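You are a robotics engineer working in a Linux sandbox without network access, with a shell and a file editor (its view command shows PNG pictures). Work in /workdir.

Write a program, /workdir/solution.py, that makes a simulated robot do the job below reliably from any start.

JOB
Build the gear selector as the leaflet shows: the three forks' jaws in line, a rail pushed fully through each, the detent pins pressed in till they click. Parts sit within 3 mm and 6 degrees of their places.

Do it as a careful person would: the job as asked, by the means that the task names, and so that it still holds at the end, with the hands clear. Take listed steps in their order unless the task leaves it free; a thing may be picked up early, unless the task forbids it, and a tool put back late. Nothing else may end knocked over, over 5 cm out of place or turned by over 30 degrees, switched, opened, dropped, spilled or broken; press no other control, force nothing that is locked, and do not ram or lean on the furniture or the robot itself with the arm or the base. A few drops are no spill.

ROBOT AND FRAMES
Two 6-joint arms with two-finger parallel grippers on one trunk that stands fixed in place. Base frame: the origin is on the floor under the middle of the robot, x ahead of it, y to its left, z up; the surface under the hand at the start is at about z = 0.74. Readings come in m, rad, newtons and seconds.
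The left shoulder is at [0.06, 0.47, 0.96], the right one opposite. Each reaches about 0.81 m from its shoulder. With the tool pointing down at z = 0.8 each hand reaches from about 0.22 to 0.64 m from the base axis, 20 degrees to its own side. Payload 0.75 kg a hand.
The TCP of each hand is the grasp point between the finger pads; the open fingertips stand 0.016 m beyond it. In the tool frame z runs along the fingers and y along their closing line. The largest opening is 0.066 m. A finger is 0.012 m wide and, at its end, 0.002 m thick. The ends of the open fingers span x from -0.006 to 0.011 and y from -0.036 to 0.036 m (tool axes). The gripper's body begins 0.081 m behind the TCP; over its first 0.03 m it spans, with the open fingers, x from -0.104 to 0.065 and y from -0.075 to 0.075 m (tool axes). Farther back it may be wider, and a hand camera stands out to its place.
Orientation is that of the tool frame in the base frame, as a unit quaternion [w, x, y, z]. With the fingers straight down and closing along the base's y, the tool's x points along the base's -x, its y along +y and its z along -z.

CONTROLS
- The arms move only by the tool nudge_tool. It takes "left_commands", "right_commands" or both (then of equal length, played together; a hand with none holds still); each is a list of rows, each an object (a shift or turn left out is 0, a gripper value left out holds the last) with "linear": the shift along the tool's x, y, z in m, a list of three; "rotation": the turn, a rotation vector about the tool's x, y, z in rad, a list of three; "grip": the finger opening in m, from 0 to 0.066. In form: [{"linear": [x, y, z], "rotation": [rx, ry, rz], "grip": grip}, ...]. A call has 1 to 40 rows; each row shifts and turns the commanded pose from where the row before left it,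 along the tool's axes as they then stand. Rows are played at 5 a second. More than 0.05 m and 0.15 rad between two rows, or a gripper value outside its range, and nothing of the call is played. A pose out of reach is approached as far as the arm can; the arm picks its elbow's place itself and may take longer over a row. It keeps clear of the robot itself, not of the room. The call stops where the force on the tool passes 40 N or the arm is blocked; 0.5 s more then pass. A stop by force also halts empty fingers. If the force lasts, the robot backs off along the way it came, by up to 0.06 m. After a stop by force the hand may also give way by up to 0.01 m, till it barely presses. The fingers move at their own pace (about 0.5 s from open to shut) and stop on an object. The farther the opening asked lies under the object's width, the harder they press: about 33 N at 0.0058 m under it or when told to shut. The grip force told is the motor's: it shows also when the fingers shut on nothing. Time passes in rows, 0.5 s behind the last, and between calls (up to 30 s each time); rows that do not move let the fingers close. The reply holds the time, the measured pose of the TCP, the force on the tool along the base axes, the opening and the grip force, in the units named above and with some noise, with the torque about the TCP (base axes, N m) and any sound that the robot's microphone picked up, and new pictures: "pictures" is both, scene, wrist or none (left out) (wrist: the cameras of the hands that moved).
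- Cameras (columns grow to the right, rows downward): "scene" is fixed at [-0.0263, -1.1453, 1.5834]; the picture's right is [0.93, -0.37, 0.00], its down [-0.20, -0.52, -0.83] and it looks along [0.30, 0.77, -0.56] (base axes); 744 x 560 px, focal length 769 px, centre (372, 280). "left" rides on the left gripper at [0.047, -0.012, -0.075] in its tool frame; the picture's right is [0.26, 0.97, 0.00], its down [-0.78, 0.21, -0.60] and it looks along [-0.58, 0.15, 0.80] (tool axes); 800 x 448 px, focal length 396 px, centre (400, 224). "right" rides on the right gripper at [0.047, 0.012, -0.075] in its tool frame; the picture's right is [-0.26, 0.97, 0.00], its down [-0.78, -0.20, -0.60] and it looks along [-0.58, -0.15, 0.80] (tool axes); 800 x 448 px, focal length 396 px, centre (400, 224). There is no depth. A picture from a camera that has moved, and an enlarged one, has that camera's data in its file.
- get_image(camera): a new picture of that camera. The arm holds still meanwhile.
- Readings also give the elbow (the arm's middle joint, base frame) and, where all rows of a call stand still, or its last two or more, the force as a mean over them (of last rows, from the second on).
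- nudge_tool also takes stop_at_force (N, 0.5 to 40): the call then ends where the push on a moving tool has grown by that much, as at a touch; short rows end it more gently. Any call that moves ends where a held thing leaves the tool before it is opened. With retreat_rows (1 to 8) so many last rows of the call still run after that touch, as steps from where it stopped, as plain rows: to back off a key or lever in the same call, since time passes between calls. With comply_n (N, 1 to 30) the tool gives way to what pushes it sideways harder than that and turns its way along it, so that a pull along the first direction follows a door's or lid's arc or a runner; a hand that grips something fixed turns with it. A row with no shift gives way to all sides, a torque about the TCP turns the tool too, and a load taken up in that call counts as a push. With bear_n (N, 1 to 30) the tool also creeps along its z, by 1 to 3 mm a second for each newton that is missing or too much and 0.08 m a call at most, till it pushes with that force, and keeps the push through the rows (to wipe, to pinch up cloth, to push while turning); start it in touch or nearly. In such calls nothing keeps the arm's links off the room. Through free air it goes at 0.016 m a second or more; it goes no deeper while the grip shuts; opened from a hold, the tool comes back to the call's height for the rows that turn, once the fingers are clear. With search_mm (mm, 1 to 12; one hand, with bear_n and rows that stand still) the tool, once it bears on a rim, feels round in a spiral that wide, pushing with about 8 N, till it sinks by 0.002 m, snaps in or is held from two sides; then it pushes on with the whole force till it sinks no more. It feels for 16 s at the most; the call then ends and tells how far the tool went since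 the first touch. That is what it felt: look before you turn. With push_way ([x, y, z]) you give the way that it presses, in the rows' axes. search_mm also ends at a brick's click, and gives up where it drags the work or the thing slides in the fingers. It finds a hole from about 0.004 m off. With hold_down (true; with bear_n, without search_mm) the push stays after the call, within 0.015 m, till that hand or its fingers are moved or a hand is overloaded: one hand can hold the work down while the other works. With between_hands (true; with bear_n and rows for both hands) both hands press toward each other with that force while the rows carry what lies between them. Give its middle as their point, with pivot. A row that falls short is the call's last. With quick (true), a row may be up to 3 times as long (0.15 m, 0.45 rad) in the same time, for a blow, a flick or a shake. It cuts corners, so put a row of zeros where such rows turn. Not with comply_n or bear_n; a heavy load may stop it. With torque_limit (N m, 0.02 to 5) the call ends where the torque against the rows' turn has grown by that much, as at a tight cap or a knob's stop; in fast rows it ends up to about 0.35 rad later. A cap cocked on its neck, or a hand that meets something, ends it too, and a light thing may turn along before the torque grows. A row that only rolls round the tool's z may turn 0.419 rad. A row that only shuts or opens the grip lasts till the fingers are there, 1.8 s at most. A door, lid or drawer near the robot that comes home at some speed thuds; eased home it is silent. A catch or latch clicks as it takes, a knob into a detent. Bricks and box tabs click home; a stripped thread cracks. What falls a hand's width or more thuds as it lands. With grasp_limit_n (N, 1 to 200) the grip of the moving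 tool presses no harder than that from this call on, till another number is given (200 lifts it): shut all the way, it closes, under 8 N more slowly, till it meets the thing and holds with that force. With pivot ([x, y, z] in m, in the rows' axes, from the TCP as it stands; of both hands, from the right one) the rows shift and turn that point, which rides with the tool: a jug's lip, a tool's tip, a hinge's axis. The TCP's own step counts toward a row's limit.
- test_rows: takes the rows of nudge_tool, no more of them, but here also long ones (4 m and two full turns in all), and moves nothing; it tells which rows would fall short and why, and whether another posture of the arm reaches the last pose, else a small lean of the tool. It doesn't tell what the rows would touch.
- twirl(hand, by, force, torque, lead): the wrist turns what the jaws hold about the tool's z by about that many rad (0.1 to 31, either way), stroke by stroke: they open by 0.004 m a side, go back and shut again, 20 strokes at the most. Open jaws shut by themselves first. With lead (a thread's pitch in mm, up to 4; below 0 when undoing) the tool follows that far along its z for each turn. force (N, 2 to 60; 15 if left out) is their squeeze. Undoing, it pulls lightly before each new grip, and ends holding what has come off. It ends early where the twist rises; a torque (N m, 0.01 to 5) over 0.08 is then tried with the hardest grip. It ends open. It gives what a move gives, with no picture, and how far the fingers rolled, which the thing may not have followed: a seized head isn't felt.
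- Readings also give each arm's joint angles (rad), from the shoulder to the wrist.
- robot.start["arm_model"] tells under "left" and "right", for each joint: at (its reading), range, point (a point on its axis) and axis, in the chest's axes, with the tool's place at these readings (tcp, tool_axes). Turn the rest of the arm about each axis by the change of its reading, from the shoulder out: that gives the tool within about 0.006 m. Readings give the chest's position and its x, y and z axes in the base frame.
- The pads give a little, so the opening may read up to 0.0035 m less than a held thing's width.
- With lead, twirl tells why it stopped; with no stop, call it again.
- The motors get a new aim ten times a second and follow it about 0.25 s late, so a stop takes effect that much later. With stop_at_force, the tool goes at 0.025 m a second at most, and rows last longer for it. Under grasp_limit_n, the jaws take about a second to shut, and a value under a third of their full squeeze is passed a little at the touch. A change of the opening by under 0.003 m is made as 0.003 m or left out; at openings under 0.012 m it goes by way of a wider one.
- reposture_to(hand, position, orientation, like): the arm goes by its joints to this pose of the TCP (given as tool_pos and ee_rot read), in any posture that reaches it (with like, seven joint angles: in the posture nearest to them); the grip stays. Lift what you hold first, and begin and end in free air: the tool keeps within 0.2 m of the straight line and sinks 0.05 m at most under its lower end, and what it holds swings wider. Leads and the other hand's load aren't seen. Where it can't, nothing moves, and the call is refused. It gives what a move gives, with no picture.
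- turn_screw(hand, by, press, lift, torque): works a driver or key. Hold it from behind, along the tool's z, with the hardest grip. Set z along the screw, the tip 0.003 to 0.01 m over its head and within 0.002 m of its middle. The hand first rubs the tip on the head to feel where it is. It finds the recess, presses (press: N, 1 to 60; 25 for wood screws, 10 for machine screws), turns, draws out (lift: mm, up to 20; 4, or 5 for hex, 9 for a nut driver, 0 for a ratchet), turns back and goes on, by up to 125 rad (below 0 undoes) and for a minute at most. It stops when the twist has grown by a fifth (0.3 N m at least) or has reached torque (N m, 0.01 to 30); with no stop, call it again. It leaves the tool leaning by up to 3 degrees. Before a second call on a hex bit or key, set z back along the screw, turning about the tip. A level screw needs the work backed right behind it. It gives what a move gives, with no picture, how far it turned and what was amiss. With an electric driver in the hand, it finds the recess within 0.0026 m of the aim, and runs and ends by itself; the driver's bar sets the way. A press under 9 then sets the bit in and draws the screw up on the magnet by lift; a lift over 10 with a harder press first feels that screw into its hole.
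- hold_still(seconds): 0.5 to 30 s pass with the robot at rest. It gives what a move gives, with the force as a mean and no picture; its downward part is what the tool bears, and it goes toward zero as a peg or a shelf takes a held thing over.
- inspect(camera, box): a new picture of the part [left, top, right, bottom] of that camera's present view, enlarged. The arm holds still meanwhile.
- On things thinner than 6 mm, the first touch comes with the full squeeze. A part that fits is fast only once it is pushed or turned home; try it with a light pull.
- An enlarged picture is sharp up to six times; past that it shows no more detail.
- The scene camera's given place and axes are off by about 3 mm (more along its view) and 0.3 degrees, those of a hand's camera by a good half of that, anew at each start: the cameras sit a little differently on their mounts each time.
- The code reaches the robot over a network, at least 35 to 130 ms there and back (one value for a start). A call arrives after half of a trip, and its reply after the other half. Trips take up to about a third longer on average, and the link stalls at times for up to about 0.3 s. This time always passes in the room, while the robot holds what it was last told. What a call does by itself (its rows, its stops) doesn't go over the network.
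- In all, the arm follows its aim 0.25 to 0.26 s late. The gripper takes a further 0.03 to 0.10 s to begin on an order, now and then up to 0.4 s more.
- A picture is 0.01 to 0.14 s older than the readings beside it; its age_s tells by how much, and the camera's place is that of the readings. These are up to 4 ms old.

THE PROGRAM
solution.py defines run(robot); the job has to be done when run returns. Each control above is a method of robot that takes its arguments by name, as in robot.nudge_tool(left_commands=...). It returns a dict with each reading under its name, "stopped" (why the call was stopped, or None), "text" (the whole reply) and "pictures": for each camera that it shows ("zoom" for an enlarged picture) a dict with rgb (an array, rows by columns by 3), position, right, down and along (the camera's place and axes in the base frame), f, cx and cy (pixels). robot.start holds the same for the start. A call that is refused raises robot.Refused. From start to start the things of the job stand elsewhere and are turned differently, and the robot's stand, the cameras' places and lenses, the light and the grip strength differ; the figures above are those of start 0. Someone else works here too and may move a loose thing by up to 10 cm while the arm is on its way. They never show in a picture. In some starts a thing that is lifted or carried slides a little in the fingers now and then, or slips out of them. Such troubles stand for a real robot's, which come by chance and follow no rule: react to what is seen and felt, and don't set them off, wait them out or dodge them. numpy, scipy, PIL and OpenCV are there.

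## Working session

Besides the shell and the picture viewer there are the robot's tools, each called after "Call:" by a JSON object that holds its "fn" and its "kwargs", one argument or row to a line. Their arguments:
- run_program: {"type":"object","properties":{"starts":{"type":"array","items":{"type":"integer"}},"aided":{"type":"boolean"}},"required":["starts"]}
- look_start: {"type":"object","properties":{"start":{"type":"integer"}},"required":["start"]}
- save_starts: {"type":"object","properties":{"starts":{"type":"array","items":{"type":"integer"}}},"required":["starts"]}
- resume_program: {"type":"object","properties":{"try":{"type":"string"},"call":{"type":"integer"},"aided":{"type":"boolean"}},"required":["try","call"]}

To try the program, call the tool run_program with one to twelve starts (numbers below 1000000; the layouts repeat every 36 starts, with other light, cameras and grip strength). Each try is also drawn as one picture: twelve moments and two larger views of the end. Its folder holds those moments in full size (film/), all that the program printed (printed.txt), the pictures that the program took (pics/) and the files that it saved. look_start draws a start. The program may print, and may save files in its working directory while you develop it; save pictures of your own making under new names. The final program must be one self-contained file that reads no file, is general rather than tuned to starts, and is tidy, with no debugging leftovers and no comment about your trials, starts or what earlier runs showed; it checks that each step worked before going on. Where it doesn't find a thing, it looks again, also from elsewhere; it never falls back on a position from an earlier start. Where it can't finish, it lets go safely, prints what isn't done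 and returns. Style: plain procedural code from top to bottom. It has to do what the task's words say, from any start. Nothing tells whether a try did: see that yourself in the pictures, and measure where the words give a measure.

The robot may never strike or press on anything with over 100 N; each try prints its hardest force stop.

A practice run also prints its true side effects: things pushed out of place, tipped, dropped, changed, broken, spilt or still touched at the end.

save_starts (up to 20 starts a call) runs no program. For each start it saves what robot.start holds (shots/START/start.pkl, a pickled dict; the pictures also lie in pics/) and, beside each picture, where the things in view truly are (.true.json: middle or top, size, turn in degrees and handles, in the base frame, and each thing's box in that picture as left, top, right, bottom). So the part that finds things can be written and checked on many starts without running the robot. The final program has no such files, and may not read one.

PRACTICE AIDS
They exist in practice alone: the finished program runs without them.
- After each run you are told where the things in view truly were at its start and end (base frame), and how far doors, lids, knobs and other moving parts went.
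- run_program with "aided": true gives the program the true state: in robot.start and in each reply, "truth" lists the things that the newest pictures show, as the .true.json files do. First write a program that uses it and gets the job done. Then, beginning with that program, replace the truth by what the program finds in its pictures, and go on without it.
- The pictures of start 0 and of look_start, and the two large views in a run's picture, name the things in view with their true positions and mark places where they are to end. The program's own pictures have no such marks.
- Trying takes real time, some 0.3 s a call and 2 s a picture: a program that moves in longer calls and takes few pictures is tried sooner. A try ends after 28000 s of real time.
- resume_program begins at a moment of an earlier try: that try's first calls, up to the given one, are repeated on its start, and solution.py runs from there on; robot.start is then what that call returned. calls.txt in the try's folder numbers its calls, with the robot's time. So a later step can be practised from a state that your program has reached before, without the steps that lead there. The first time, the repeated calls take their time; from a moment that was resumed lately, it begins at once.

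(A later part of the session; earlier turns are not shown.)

```bash
cd /workdir; ls; ls src dev; wc -l src/*.py; cat dev/build.sh; cat src/10_base.py
```

```text
dev
pics
runs
shots
solution.py
src
start0
tmp
dev:
__pycache__
ba0.py
ba1.py
build.sh
dv.py
edge.py
hmodel.py
kin.py
kin0.py
lib0.py
main.py
t1.py
t10.py
t11.py
t12.py
t13.py
t14.py
t15.py
t16.py
t17.py
t2.py
t3.py
t4.py
t5.py
t6.py
t7.py
t8.py
t9.py
vis.py
x1.py
x2.py
x3.py
x4.py

src:
10_base.py
20_models.py
30_vision.py
40_motion.py
50_paths.py
60_find.py
90_run.py
  174 src/10_base.py
  203 src/20_models.py
  245 src/30_vision.py
  127 src/40_motion.py
  172 src/50_paths.py
  228 src/60_find.py
   38 src/90_run.py
 1187 total
#!/bin/bash
cat /workdir/src/*.py > /workdir/dev/main.py
"""Builds the gear selector: three forks, then three rails, then three detent pins.

Lengths are in mm and angles in rad. The world frame is the housing's: its origin lies on the bench under
the middle of the black plate, y runs along the rails towards the pin holes, z is up. The housing and the
racks serve as a calibration target, from which the arms' joint errors and the cameras' places are found.
"""
import heapq
from itertools import product
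from types import SimpleNamespace as Record

import cv2
import numpy as np
from numpy.linalg import inv, norm
from scipy.spatial.transform import Rotation

HANDS = ("left", "right")
OTHER = {"left": "right", "right": "left"}
X, Y, Z = np.eye(3)
DEG = np.pi / 180
S = Record()  # all that is known during one run


class Trouble(Exception):
    """A step that could not be done as planned."""


# ---------------------------------------------------------------------------------------------- geometry

def unit(v):
    return v / np.maximum(norm(v, axis=-1, keepdims=True), 1e-12)


def pose(p=(0, 0, 0), R=np.eye(3)):
    T = np.eye(4)
    T[:3, :3], T[:3, 3] = R, p
    return T


def shift(x=0.0, y=0.0, z=0.0):
    return pose((x, y, z))


def turn(axis, angle):
    """The turn about coordinate axis 0, 1 or 2; an array of angles gives an array of poses."""
    i, j = (axis + 1) % 3, (axis + 2) % 3
    T = np.zeros(np.shape(angle) + (4, 4))
    T[..., axis, axis] = T[..., 3, 3] = 1
    T[..., i, i] = T[..., j, j] = np.cos(angle)
    T[..., j, i] = np.sin(angle)
    T[..., i, j] = -np.sin(angle)
    return T


def from_twist(x):
    return pose(x[:3], Rotation.from_rotvec(x[3:]).as_matrix())


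def to_twist(T):
    return np.r_[T[:3, 3], Rotation.from_matrix(T[:3, :3]).as_rotvec()]


def adjoint(T):
    """Carries a small twist from the frame T into the frame that T is given in."""
    R = T[:3, :3]
    return np.block([[R, np.cross(T[:3, 3], R.T).T], [np.zeros((3, 3)), R]])


def carry(T, points):
    return points @ np.swapaxes(T[..., :3, :3], -1, -2) + (T[..., None, :3, 3] if T.ndim > 2 else T[:3, 3])


def along_z(p, z, y):
    """The pose at p with its z along z and its y as near to y as can be."""
    z = unit(np.asarray(z, float))
    x = unit(np.cross(y, z) + 1e-9 * X)
    return pose(p, np.c_[x, np.cross(z, x), z])


def box(x0, x1, y0, y1, z0, z1):
    """One box as a set of boxes. Each has five rows: its three axes, its middle, its half sizes."""
    low, high = np.array([x0, y0, z0], float), np.array([x1, y1, z1], float)
    return np.array([[X, Y, Z, (low + high) / 2, abs(high - low) / 2]])


def carry_boxes(T, boxes):
    out = boxes.copy()
    out[:, :4] = boxes[:, :4] @ T[:3, :3].T
    out[:, 3] += T[:3, 3]
    return out


def box_coordinates(points, boxes):
    axes = boxes[:, :3].reshape(-1, 3)
    middles = (axes * np.repeat(boxes[:, 3], 3, axis=0)).sum(1)
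    return (points @ axes.T - middles).reshape(points.shape[:-1] + (len(boxes), 3))


def box_distance(points, boxes):
    """The distance from each point to the nearest box, below 0 inside one."""
    q = abs(box_coordinates(points, boxes)) - boxes[:, 4]
    return (norm(np.maximum(q, 0), axis=-1) + np.minimum(q.max(-1), 0)).min(-1)


def hidden(points, eye, boxes):
    """Which points a box hides from the eye."""
    if not len(boxes) or not len(points):
        return np.zeros(len(points), bool)
    start = box_coordinates(points, boxes)
    way = box_coordinates(eye, boxes) - start + 1e-9
    middle, half = -start / way, boxes[:, 4] / abs(way)
    enter, leave = (middle - half).max(2), (middle + half).min(2)
    return ((enter < leave) & (leave > 0) & (enter < 1)).any(1)


# -------------------------------------------------------------------------------------------------- arms

BENCH_HEIGHT = 740.0
SHOULDER = {"left": np.array([60.0, 470.0, 959.9]), "right": np.array([60.0, -470.0, 959.9])}
JOINT_SIGN = {"left": np.array([-1, 1, 1, -1, 1, -1]), "right": np.ones(6)}
JOINT_INDEX = [0, 1, 3, 4, 5, 6]
UPPER_ARM, FOREARM, HAND_LENGTH, ELBOW_BEND = 305.9, 300.1, 199.7, 0.1959
JOINT_LOW = np.array([-2.2, -1.7, 0.40, -2.95, 0.22, -2.95])
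JOINT_HIGH = np.array([2.2, 1.15, 2.95, 2.95, 2.1, 2.95])


def links(hand, q):
    """Base-frame poses of the turret, upper arm, forearm, wrist and tool; q may hold many postures."""
    turret = pose(SHOULDER[hand]) @ turn(2, q[..., 0])
    upper = turret @ turn(1, q[..., 1] + ELBOW_BEND)
    fore = upper @ shift(z=UPPER_ARM) @ turn(1, q[..., 2] - ELBOW_BEND)
    wrist = fore @ shift(z=FOREARM) @ turn(2, q[..., 3])
    tool = wrist @ turn(1, q[..., 4]) @ turn(2, q[..., 5]) @ shift(z=HAND_LENGTH)
    return turret, upper, fore, wrist, tool


def joint_twists(frames):
    """Each joint's axis as a column: the twist that a unit turn of it gives to the rest of the arm."""
    turret, upper, fore, wrist, tool = frames
    axes = np.array([turret[:3, 2], upper[:3, 1], fore[:3, 1], wrist[:3, 2], wrist[:3, 1], tool[:3, 2]])
    points = np.array([T[:3, 3] for T in (turret, upper, fore, wrist, wrist, wrist)])
    return np.c_[np.cross(points, axes), axes].T


def solve_joints(hand, T):
    """The posture for one or many base-frame tool poses; past full stretch the elbow comes out straight."""
    w = T[..., :3, 3] - HAND_LENGTH * T[..., :3, 2] - SHOULDER[hand]
    waist = np.arctan2(w[..., 1], w[..., 0])
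    cosine = ((w * w).sum(-1) - UPPER_ARM ** 2 - FOREARM ** 2) / (2 * UPPER_ARM * FOREARM)
    bend = np.arccos(np.clip(cosine, -1, 1))
    lean = (np.arctan2(norm(w[..., :2], axis=-1), w[..., 2])
            - np.arctan2(FOREARM * np.sin(bend), UPPER_ARM + FOREARM * np.cos(bend)))
    M = turn(1, -lean - bend) @ turn(2, -waist) @ T
    return np.stack([waist, lean - ELBOW_BEND, bend + ELBOW_BEND, np.arctan2(M[..., 1, 2], M[..., 0, 2]),
                     np.arccos(np.clip(M[..., 2, 2], -1, 1)), np.arctan2(M[..., 2, 1], -M[..., 2, 0])], -1)


def tool_pose(hand, q=None):
    """The tool's true world pose, at the true posture q or as the arm stands."""
    return S.base @ links(hand, posture(hand) if q is None else q)[-1]


def posture(hand):
    return S.arm[hand].reading + S.errors[JOINT_ERRORS[hand]]


def posture_for(hand, T):
    return solve_joints(hand, inv(S.base) @ T)


def in_range(hand, q):
    reading = q - S.errors[JOINT_ERRORS[hand]]
    return ((reading > JOINT_LOW) & (reading < JOINT_HIGH)).all(-1)
```

```bash
cd /workdir; cat src/20_models.py; cat src/30_vision.py
```

```text
# ------------------------------------------------------------------------------------------------ models
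# An edge sample has six rows: its place, its direction, the normals of the two faces that meet there, the
# side that is known to be brighter, and (1, 0, 0) if it shows only as an outline.

NOTHING = np.zeros(3)


def line_edges(a, b, normals=(NOTHING, NOTHING), bright=NOTHING, smooth=False, trim=0.0, step=3.0):
    a, b = np.array(a, float), np.array(b, float)
    length = norm(b - a)
    count = max(1, round((length - 2 * trim) / step))
    spots = trim + (np.arange(count) + 0.5) / count * (length - 2 * trim)
    return [(a + s * unit(b - a), unit(b - a), *normals, bright, smooth * X) for s in spots]


def circle_edges(middle, normal, radius, bright=0, count=16):
    rays = [np.cos(a) * X + np.sin(a) * np.cross(normal, X) for a in np.arange(count) * 2 * np.pi / count]
    return [(middle + radius * r, np.cross(normal, r), normal, normal, bright * r, NOTHING) for r in rays]


def rectangle_edges(x0, x1, y0, y1, z, bright=0, trim=2.0):
    corners = [(x0, y0, z), (x1, y0, z), (x1, y1, z), (x0, y1, z)]
    return [e for k, out in enumerate((-Y, X, Y, -X))
            for e in line_edges(corners[k], corners[(k + 1) % 4], bright=bright * out, trim=trim)]


def loft_edges(rings, step=2.0):
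    """The convex edges of a solid that runs through rings of corners, counterclockwise about its axis."""
    rings = np.array(rings, float)
    ahead = np.roll(rings, -1, axis=1)
    axis = unit(rings[-1].mean(0) - rings[0].mean(0))
    sides = unit(np.cross(ahead[:-1] - rings[:-1], rings[1:] - rings[:-1]))
    faces = np.concatenate([[0 * rings[0] - axis], sides, [0 * rings[0] + axis]])
    found = []
    for k, m in np.ndindex(rings.shape[:2]):
        found.append((rings[k, m], ahead[k, m], faces[k, m], faces[k + 1, m], -1))
        if k < len(sides):
            found.append((rings[k, m], rings[k + 1, m], sides[k, m - 1], sides[k, m], 1))
    return [e for a, b, n1, n2, sense in found if sense * np.cross(n1, n2) @ (b - a) > 1e-6
            for e in line_edges(a, b, (n1, n2), smooth=n1 @ n2 > 0.9, step=step)]


def slab_edges(outline, half):
    """A solid with this outline in x and z, reaching so far to both sides in y."""
    return loft_edges([[(x, y, z) for x, z in outline] for y in (half, -half)])


def round_edges(profile, step=2.0):
    """A solid of revolution about z from its (z, radius) corners."""
    angles = np.arange(24) * 2 * np.pi / 24
    return loft_edges([np.c_[r * np.cos(angles), r * np.sin(angles), 0 * angles + z] for z, r in profile], step)


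def make_model(edges, boxes, core=1.0, **more):
    """The boxes hold the thing; shrunk, and narrowed to the core of a round thing, they hide what is behind."""
    boxes = np.concatenate(boxes)
    screens = boxes.copy()
    screens[:, 4] = np.maximum(screens[:, 4] * (core, core, 1) - 0.4, 0.1)
    return Record(edges=np.array(edges), boxes=boxes, screens=screens, **more)


FLOOR, BORE_HEIGHT, BRIDGE_TOP, POCKET_TOP = 20.0, 40.0, 60.0, 28.0
WALL_FACE, PIN_ROW = -101.8, 70.0
LANES = (-38.0, 0.0, 38.0)
POCKET_ROWS = (22.0, -20.0, -62.0)


def fixture_model():
    """The housing on its plate, with the three racks beside it."""
    edges, boxes = [], []

    def block(x0, x1, y0, y1, z0, z1, trim=2.0, foot=0, posts=False):
        boxes.append(box(x0, x1, y0, y1, z0, z1))
        edges.extend(rectangle_edges(x0, x1, y0, y1, z1, trim=trim))
        if foot is not None:
            edges.extend(rectangle_edges(x0, x1, y0, y1, max(z0, 0.5), foot, trim))
        for x, y in product((x0, x1), (y0, y1)) if posts else ():
            edges.extend(line_edges((x, y, z0), (x, y, z1), trim=trim))

    def pocket(x0, x1, y0, y1, z0, z1, wall=3.0):
        edges.extend(rectangle_edges(x0, x1, y0, y1, z1) + rectangle_edges(x0, x1, y0, y1, z0)
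                     + rectangle_edges(x0 + wall, x1 - wall, y0 + wall, y1 - wall, z1 - 1.2, trim=1.5))
        boxes.extend([box(x0, x0 + wall, y0, y1, z0, z1), box(x1 - wall, x1, y0, y1, z0, z1),
                      box(x0, x1, y0, y0 + wall, z0, z1), box(x0, x1, y1 - wall, y1, z0, z1)])

    block(-75.8, 75.8, -121.8, 121.8, 0, 12.1, foot=1, posts=True)
    block(-64, 64, -107.1, 101.1, 12.1, 19.9, trim=6, foot=-1)
    block(-57.9, 57.9, WALL_FACE, -88.2, FLOOR, 54.8, trim=4, posts=True)
    block(-57.9, 57.9, 82.8, 95.8, FLOOR, 60.1, trim=4, posts=True)
    block(-57.9, 57.9, 58, 82.8, 49.2, 60.1, trim=4, posts=True)
    for side in (-1, 1):
        block(*sorted((side * 57.5, side * 60.6)), -88.2, 82.8, FLOOR, 29.8, trim=4)
        for y in (-114, 114):
            edges += circle_edges(np.array([side * 68, y, 14.8]), Z, 4.0, -1, 8)
        for y in (-60, 55):
            edges += circle_edges(np.array([side * 70, y, 18.9]), Z, 3.0, 0, 8)
            boxes.append(box(side * 62, side * 75, y - 6, y + 6, 12, 19))
    for x in LANES:
        edges += circle_edges(np.array([x, PIN_ROW, 59.4]), Z, 6.1, 1)
        for y, normal in ((WALL_FACE, -Y), (-88.2, Y), (95.8, Y)):
            edges += circle_edges(np.array([x, y, BORE_HEIGHT]), normal, 7.6)
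    for (x0, x1), y in zip(((-57.2, -4.7), (-19.2, 19.2), (4.7, 57.2)), POCKET_ROWS):
        pocket(x0, x1, y - 15.3, y + 15.3, FLOOR, POCKET_TOP)

    block(1, 169, 173.1, 247, 0, 4.1, foot=None)
    for x, y1 in ((25, 225.8), (85, 240.3), (145, 240.3)):
        pocket(x - 15.5, x + 15.5, 187, y1, 4.1, 12.5)
    for x, y in product((55, 115), (179, 239)):
        edges += circle_edges(np.array([x, y, 6.8]), Z, 3.2, 0, 6)
    block(-68.1, -32, 153.1, 297.2, 0, 16, trim=3, posts=True)
    for y in (177, 225, 273):
        edges += circle_edges(np.array([-50, y, 16]), Z, 6.5, 1)
    block(70, 190, -340, -190, 0, 3.8, foot=None)
    for y in (-218, -310):
        boxes.append(box(72, 188, y - 6, y + 6, 3.8, 21))
    return make_model(edges, boxes)


def fork_model(crank):
    """Origin under the hub, y along the bore, z up; the jaws stand crank mm towards x."""
    edges = slab_edges([(-15.9, 0), (15.9, 0), (15.9, 23.7), (12, 32), (-12, 32), (-15.9, 23.7)], 11.6)
    boxes = [box(-16, 16, -11.7, 11.7, 0, 24), box(-12, 12, -11.7, 11.7, 24, 32)]
    for side in (-1, 1):
        edges += circle_edges(np.array([0, side * 11.6, BORE_HEIGHT - FLOOR]), side * Y, 7.8)
        x0, x1 = sorted((crank + side * 28.2, crank + side * 38.8))
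        edges += slab_edges([(x0, 92.4), (x1, 92.4), (x1, 109.9), (x0, 109.9)], 6.0)
        boxes.append(box(x0, x1, -6, 6, 92.4, 110))
    arc = np.linspace(-84, 84, 13) * DEG
    edges += slab_edges([(crank + r * np.sin(a), 96.1 - r * np.cos(a)) for r, angles in ((38, arc), (30, arc[::-1])) for a in angles], 5.0)
    boxes += [carry_boxes(shift(crank, 0, 96.1) @ turn(1, -a), box(-8, 8, -5, 5, -38, -30)) for a in arc[1::2]]
    if crank:
        edges += slab_edges([(-12, 32), (12.5, 32), (31.3, 58.7), (9.5, 71.7)], 5.0)
        edges += slab_edges([(15.9, 0), (31, 0), (31, 7.2), (15.9, 7.2)], 11.6)
        boxes += [carry_boxes(shift(0.5, 0, 32) @ turn(1, 30 * DEG), box(-11, 11, -5, 5, -5, 38)), box(16, 31, -11.7, 11.7, 0, 7.2)]
    else:
        edges += slab_edges([(-10.8, 32), (10.8, 32), (10.8, 61), (-10.8, 61)], 5.0)
        boxes.append(box(-10.8, 10.8, -5, 5, 32, 62))
    edges = np.array(edges)
    outside = [box_distance(edges[:, 0] + edges[:, k], np.concatenate(boxes)) > 0.1 for k in (2, 3)]
    return make_model(edges[outside[0] & outside[1]], boxes, round=False, middle=np.array([crank / 2, 0, 55]))


RAIL_LENGTH, KNOB_LENGTH, PIN_LENGTH, HEAD_LENGTH = 225.0, 25.0, 27.5, 12.0


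def rail_model():
    """Origin at the knob's free end, z towards the tip."""
    profile = [(0, 7.5), (1.5, 9), (KNOB_LENGTH - 1, 9), (KNOB_LENGTH, 8), (KNOB_LENGTH, 6), (191.5, 6), (194.5, 4.2), (198.5, 4.2),
               (201.5, 6), (RAIL_LENGTH - 6, 6), (RAIL_LENGTH, 3.5)]
    return make_model(round_edges(profile, 3.0), [box(-9, 9, -9, 9, 0, KNOB_LENGTH), box(-6, 6, -6, 6, KNOB_LENGTH, RAIL_LENGTH)],
                      core=0.75, round=True, middle=RAIL_LENGTH / 2 * Z)


def pin_model():
    """Origin on top of the head, z towards the tip."""
    profile = [(0, 8), (1, 9), (HEAD_LENGTH, 9), (HEAD_LENGTH, 6), (23.5, 6), (24.5, 5)]
    return make_model(round_edges(profile, 1.0), [box(-9, 9, -9, 9, 0, HEAD_LENGTH), box(-6, 6, -6, 6, HEAD_LENGTH, PIN_LENGTH - 2)],
                      core=0.75, round=True, middle=10.0 * Z)


def leaflet_model():
    """Origin in the middle of the card's lower edge, x away from the reader."""
    lean = turn(1, LEAN)
    edges = np.array(rectangle_edges(-148.5, 148.5, -210, 210, 0, trim=5))[::2]
    card = lean @ shift(z=148.5) @ turn(1, -90 * DEG)
    edges = edges @ card[:3, :3].T
    edges[:, 0] += card[:3, 3]
    return make_model(edges, [carry_boxes(lean, box(1, 40, -213, 213, 0, 300)), box(30, 193, -200, 200, 0, 60)])


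LEAN = 27 * DEG
LEAFLET = leaflet_model()
FIXTURES = fixture_model()
MODELS = {"cranked fork": fork_model(38.0), "straight fork": fork_model(0.0), "rail": rail_model(), "pin": pin_model()}


# A finger's section at some z of the tool: its x from and to, and its two faces beyond the opening.
FINGER_PROFILE = np.array([(-72, -21, 22, 8, 30), (-46, -28, 30, 6, 30), (-33, -23, 21, 5, 25), (-20, -17, 17.5, 3.5, 18),
                           (0, -9, 13, 0.5, 8), (16, -3, 9.5, 0, 3)])
HAND_BOXES = np.concatenate([box(-19, 19, -76, 76, -98, -72), box(19, 63, -27, 27, -96, -72), box(-107, -35, -22, 22, -136, -96),
                             box(-35, 15, -22, 22, -131, -98), box(-32, 32, -32, 32, -225, -131)])
LINK_BOXES = (box(-70, 70, -70, 70, -130, 30), box(-45, 45, -45, 45, 0, UPPER_ARM + 20), box(-32, 32, -32, 32, -20, FOREARM))


def finger_section(z):
    return [np.interp(z, FINGER_PROFILE[:, 0], column) for column in FINGER_PROFILE[:, 1:].T]


def finger_boxes(opening):
    """The fingers in the tool frame, in slices from the tip to the root."""
    boxes, levels = [], (16, 10, 3, -5, -14, -24, -35, -48, -72)
    for side, (z0, z1) in product((-1, 1), zip(levels, levels[1:])):
        x0, x1, inner, outer = finger_section(max(z1, -46))
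        boxes.append(box(x0, x1, side * (opening / 2 + inner - 1), side * (opening / 2 + outer), z0, z1))
    return np.concatenate(boxes)


def arm_boxes(hand, q=None):
    frames = links(hand, posture(hand) if q is None else q)
    gripper = np.concatenate([HAND_BOXES, finger_boxes(S.arm[hand].opening)])
    return np.concatenate([carry_boxes(S.base @ T, b) for T, b in zip(frames[:3] + frames[4:], LINK_BOXES + (gripper,))])


# ------------------------------------------------------------------------------------------------ vision

def make_view(camera, picture):
    """A picture with what is known of its camera, and with the arms as they stood."""
    rgb = picture["rgb"].astype(np.float32)
    red, green, blue = rgb.transpose(2, 0, 1)
    shades = np.dstack([rgb.mean(2), 1.5 * (red - green), blue - (red + green) / 2])
    view = Record(camera=camera, rgb=picture["rgb"], shades=cv2.GaussianBlur(shades, (0, 0), 0.6), f=picture["f"],
                  centre=np.array([picture["cx"], picture["cy"]]), size=np.array(rgb.shape[1::-1]),
                  told=told_pose(picture), grain=None, maps=None)
    if camera in HANDS:
        view.reading = solve_joints(camera, view.told @ inv(S.mount[camera]))
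    if S.base is not None:
        view.T = predict_camera(view)[0]
        view.arms = np.concatenate([arm_boxes(hand) for hand in HANDS])
        view.arms = view.arms[[box_distance(view.T[:3, 3], b[None]) > 1 for b in view.arms]]
    return view


def told_pose(picture):
    axes = np.c_[picture["right"], picture["down"], picture["along"]]
    return pose(1000 * np.array(picture["position"]), Rotation.from_matrix(axes).as_matrix())


def project(view, points):
    """Pixels and depths of world points."""
    inside = (points - view.T[:3, 3]) @ view.T[:3, :3]
    return view.centre + view.f * inside[..., :2] / np.maximum(inside[..., 2:], 1.0), inside[..., 2]


def pixel_rays(view, pixels):
    flat = (np.asarray(pixels, float) - view.centre) / view.f
    return unit(np.concatenate([flat, np.ones(flat.shape[:-1] + (1,))], -1) @ view.T[:3, :3].T)


def in_picture(view, pixels, depths):
    return (depths > 25) & ((pixels > 4) & (pixels < view.size - 4)).all(-1)


def shown_edges(model, T, view, screens=None):
    """The edge samples of a model at T that a view should show, with their pixels and normals there."""
    edges = model.edges
    eye = carry(inv(T), view.T[:3, 3])
    sight = unit(eye - edges[:, 0])
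    first, second = (sight * edges[:, 2]).sum(1), (sight * edges[:, 3]).sum(1)
    outline = first * second <= 0
    faced = np.where(edges[:, 5, 0] > 0, outline, (np.maximum(first, second) > 0.15) | (first == 0))
    faced &= abs((sight * edges[:, 1]).sum(1)) < 0.97
    edges, outline = edges[faced], outline[faced]
    points = carry(T, edges[:, 0])
    pixels, depths = project(view, points)
    keep = in_picture(view, pixels, depths)
    if screens is not None:
        lifted = edges[keep, 0] + 0.5 * (edges[keep, 2] + edges[keep, 3])
        keep[keep] = ~(hidden(lifted, eye, model.screens) | hidden(carry(T, lifted), view.T[:3, 3], screens))
    edges, points, pixels = edges[keep], points[keep], pixels[keep]
    normals = unit(project(view, points + 0.1 * edges[:, 1] @ T[:3, :3].T)[0] - pixels)[:, ::-1] * (1, -1)
    bright = ((project(view, points + 0.1 * edges[:, 4] @ T[:3, :3].T)[0] - pixels) * normals).sum(1)
    return Record(points=edges[:, 0], pixels=pixels, normals=normals, bright=np.sign(bright.round(6)),
                  weight=np.where(outline[keep], 1.0, 0.5), scale=view.f / depths[keep])


def find_edges(view, shown, reach):
    """How far along its normal the likeliest edge lies from each sample, in pixels, and how clear it is."""
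    step = max(0.5, reach / 16)
    offsets = np.arange(-reach - 2 * step, reach + 2.01 * step, step)
    across = shown.pixels[:, None] + offsets[:, None] * shown.normals[:, None] - 0.5
    profile = 0
    for aside in (-1.2, 0, 1.2):
        spots = (across + aside * max(1, step) * shown.normals[:, None, ::-1] * (1, -1)).astype(np.float32)
        profile = profile + cv2.remap(view.shades, spots, None, cv2.INTER_LINEAR, borderMode=cv2.BORDER_REPLICATE) / 3
    change = profile[:, 2:] - profile[:, :-2]
    slope = norm(change, axis=2)
    slope[shown.bright[:, None] * change[..., 0] < -0.5 * slope] = 0
    peak = (slope[:, 1:-1] >= slope[:, :-2]) & (slope[:, 1:-1] > slope[:, 2:])
    contrast = slope[:, 1:-1] / (profile[:, 2:-2, 0] + 40) / min(1, 2 * step)
    clear = peak * contrast ** 2 / (contrast ** 2 + 0.05 ** 2) * np.sqrt(np.minimum(contrast / 0.3, 1))
    best = np.argmax(clear * np.exp(-1.5 * (offsets[2:-2] / reach) ** 2), 1)
    rows = np.arange(len(best))
    before, top, after = (slope[rows, best + k] for k in range(3))
    between = np.clip(0.5 * (before - after) / np.minimum(before - 2 * top + after, -1e-6), -1, 1)
    return offsets[best + 2] + step * between, clear[rows, best]


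def fit(model, T, views, belief, screens, reaches=(5, 3, 2, 1.2, 0.8)):
    """Moves a model from T onto the edges that the views show; belief is the information held about T.

    Gives the pose, the information that the views add, the share of edge found and the number of samples.
    """
    start = T
    for reach in reaches:
        matches = []
        for view in views:
            shown = shown_edges(model, T, view, np.concatenate([screens, view.arms]))
            if len(shown.points) >= 8:
                pixels = max(2.5, reach * np.median(shown.scale))
                offsets, clear = find_edges(view, shown, pixels)
                matches.append((view, shown, (shown.pixels * shown.normals).sum(1) + offsets, clear, pixels))
        if not matches:
            return Record(T=T, information=np.zeros((6, 6)), quality=0.0, count=0)
        for _ in range(3):
            information, pull, found, total = np.zeros((6, 6)), np.zeros(6), 0.0, 0.0
            for view, shown, target, clear, pixels in matches:
                into = inv(view.T) @ T
                inside = carry(into, shown.points)
                flat = inside[:, :2] / inside[:, 2:]
                miss = target - ((view.centre + view.f * flat) * shown.normals).sum(1)
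                slope = view.f / inside[:, 2:] * np.c_[shown.normals, -(shown.normals * flat).sum(1)] @ into[:3, :3]
                J = np.c_[slope, np.cross(shown.points, slope)]
                weight = shown.weight * clear / (1 + (miss / (0.3 * pixels)) ** 2)
                weight *= min(1, 40 / max(weight.sum(), 1)) / (0.5 ** 2 + (0.25 * shown.scale) ** 2)
                information += J.T @ (J * weight[:, None])
                pull += J.T @ (weight * miss)
                found += (shown.weight * clear * np.exp(-0.5 * (miss / (0.45 * pixels)) ** 2)).sum()
                total += shown.weight.sum()
            T = T @ from_twist(np.linalg.solve(information + belief, pull + belief @ to_twist(inv(T) @ start)))
    return Record(T=T, information=information, quality=found / total, count=total)


def believe(*spreads):
    """The information about a pose whose shifts (mm) and turns (degrees) are known so well."""
    return np.diag(1 / (np.array(spreads) * (1, 1, 1, DEG, DEG, DEG)) ** 2)


def grain(view):
    """The direction of the edges about each pixel, as a vector of twice their normal's angle."""
    if view.grain is None:
        smooth = cv2.GaussianBlur(view.shades, (0, 0), 0.7)
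        gx, gy = cv2.Sobel(smooth, -1, 1, 0) / 8, cv2.Sobel(smooth, -1, 0, 1) / 8
        doubled = np.dstack([(gx * gx - gy * gy).sum(2), 2 * (gx * gy).sum(2)])
        size = norm(doubled, axis=2) + 1e-6
        contrast = size / (smooth[..., 0] + 40) ** 2
        view.grain = cv2.GaussianBlur(doubled * (contrast / (contrast + 0.03 ** 2) / size)[..., None], (0, 0), 1.5)
    return view.grain


def agreement(view, pixels, normals):
    """How well the picture's edges at these pixels lie across these normals, from -1 to 1."""
    spots = np.clip(pixels, 0, view.size - 1).astype(int)
    there = grain(view)[spots[..., 1], spots[..., 0]] * in_picture(view, pixels, np.inf)[..., None]
    return there[..., 0] * (normals[..., 0] ** 2 - normals[..., 1] ** 2) + there[..., 1] * 2 * normals.prod(-1)


# ------------------------------------------------------------------------------------------- calibration
# The unknown errors: the base's place in the world, each arm's joint offsets, each camera's seat.

JOINT_ERRORS = {"left": slice(6, 12), "right": slice(12, 18)}
CAMERA_ERRORS = {"left": slice(18, 24), "right": slice(24, 30), "scene": slice(30, 36)}
ERROR_SPREADS = np.r_[15, 15, 1.5, 3e-4, 3e-4, 0.03, [0.04] * 12, ([2.0] * 3 + [0.004] * 3) * 2, 4, 4, 8, [0.006] * 3]
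MODEL_SLACK = np.diag(np.repeat([0.25, 0.0008], 3) ** 2)


def predict_camera(view):
    """A view's world pose by the calibration, and how a change of each error would move it."""
    J = np.zeros((6, len(S.errors)))
    J[:, :6] = np.eye(6)
    T = view.told
    if view.camera in HANDS:
        frames = links(view.camera, view.reading + S.errors[JOINT_ERRORS[view.camera]])
        J[:, JOINT_ERRORS[view.camera]] = adjoint(S.base) @ joint_twists(frames)
        T = frames[-1] @ S.mount[view.camera]
    T = S.base @ T @ from_twist(S.errors[CAMERA_ERRORS[view.camera]])
    J[:, CAMERA_ERRORS[view.camera]] = adjoint(T)
    return T, J


def calibrate():
    """Solves for the errors from all the views that were placed against the fixtures."""
    for _ in range(4):
        information = np.diag(ERROR_SPREADS ** -2.0)
        pull = -information @ S.errors
        for fix in S.fixes:
            T, J = predict_camera(fix)
            miss = to_twist(fix.T @ inv(T))
            weight = fix.weight / (1 + miss @ fix.weight @ miss / 30) if fix.used else fix.weight
            fix.used = True
            information += J.T @ weight @ J
            pull += J.T @ weight @ miss
        S.covariance = inv(information)
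        S.errors = S.errors + S.covariance @ pull
        S.base = from_twist(S.errors[:6]) @ S.first_base


def swing_onto_fixtures(view, reach=70):
    """Turns a view whose aim is only roughly known till the fixtures' edges meet the picture's."""
    field = np.pad(grain(view), ((reach, reach), (reach, reach), (0, 0)))
    start, best = view.T, (0, view.T)
    for roll, closer in product(np.arange(-6, 7, 2) * DEG, (-10, 0, 10)):
        view.T = start @ shift(z=closer) @ turn(2, roll)
        shown = shown_edges(FIXTURES, np.eye(4), view, view.arms)
        score = np.zeros((2 * reach + 1, 2 * reach + 1), np.float32)
        for (x, y), (a, b) in zip(shown.pixels[::2].astype(int), shown.normals[::2]):
            score += field[y:y + len(score), x:x + len(score)] @ np.float32([a * a - b * b, 2 * a * b])
        if score.max() > best[0]:
            middle = shown.pixels.mean(0)
            moved = middle + np.unravel_index(score.argmax(), score.shape)[::-1] - reach
            swing = np.cross(pixel_rays(view, moved), pixel_rays(view, middle)) @ view.T[:3, :3]
            best = (score.max(), view.T @ from_twist(np.r_[NOTHING, swing]))
    view.T = best[1]


def localise(view):
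    """Places a view against the fixtures if it shows enough of them, and adds it to the calibration."""
    predicted, J = predict_camera(view)
    covariance = J @ S.covariance @ J.T + 4 * MODEL_SLACK
    doubt = np.sqrt(np.trace(covariance[:3, :3]))
    if doubt > 6 and view.camera in HANDS:
        swing_onto_fixtures(view)
    reaches = (8, 6, 4, 3, 2, 1.2, 0.8) if doubt > 3 else (2.5, 1.5, 0.8)
    result = fit(FIXTURES, np.eye(4), [view], inv(covariance), part_screens(), reaches)
    view.quality, view.count = result.quality, result.count
    view.placed = result.count >= 60 and result.quality >= 0.3
    if not view.placed:
        view.T = predicted
        return view
    view.T = inv(result.T) @ view.T
    weight = inv(inv(result.information + believe(1e3, 1e3, 1e3, 90, 90, 90)) + MODEL_SLACK)
    S.fixes.append(Record(camera=view.camera, told=view.told, reading=getattr(view, "reading", None), T=view.T,
                          weight=weight, used=False))
    calibrate()
    return view


def find_housing(picture):
    """Seeks the fixtures over the whole bench in the scene picture, and starts the calibration there."""
    view = make_view("scene", picture)
    view.T, best = view.told, (0, None)
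    shifts = np.array([(x, y, 0) for x in np.arange(-180, 181, 4.0) for y in np.arange(-280, 281, 4.0)])
    for yaw in np.arange(-12, 13, 3) * DEG:
        T = shift(420, 0, BENCH_HEIGHT) @ turn(2, yaw)
        shown = shown_edges(FIXTURES, T, view, np.zeros((0, 5, 3)))
        score = sum(agreement(view, project(view, point + shifts)[0], normal)
                    for point, normal in zip(carry(T, shown.points[::9]), shown.normals[::9]))
        if score.max() > best[0]:
            best = (score.max(), pose(shifts[score.argmax()]) @ T)
    S.base = S.first_base = inv(best[1])
    S.errors, S.covariance, S.fixes = np.zeros(36), np.diag(ERROR_SPREADS ** 2), []
    return localise(make_view("scene", picture))


def part_screens(but=None):
    return np.concatenate([np.zeros((0, 5, 3))] + [carry_boxes(part.T, MODELS[part.kind].screens)
                                                    for part in S.parts if part is not but])
```

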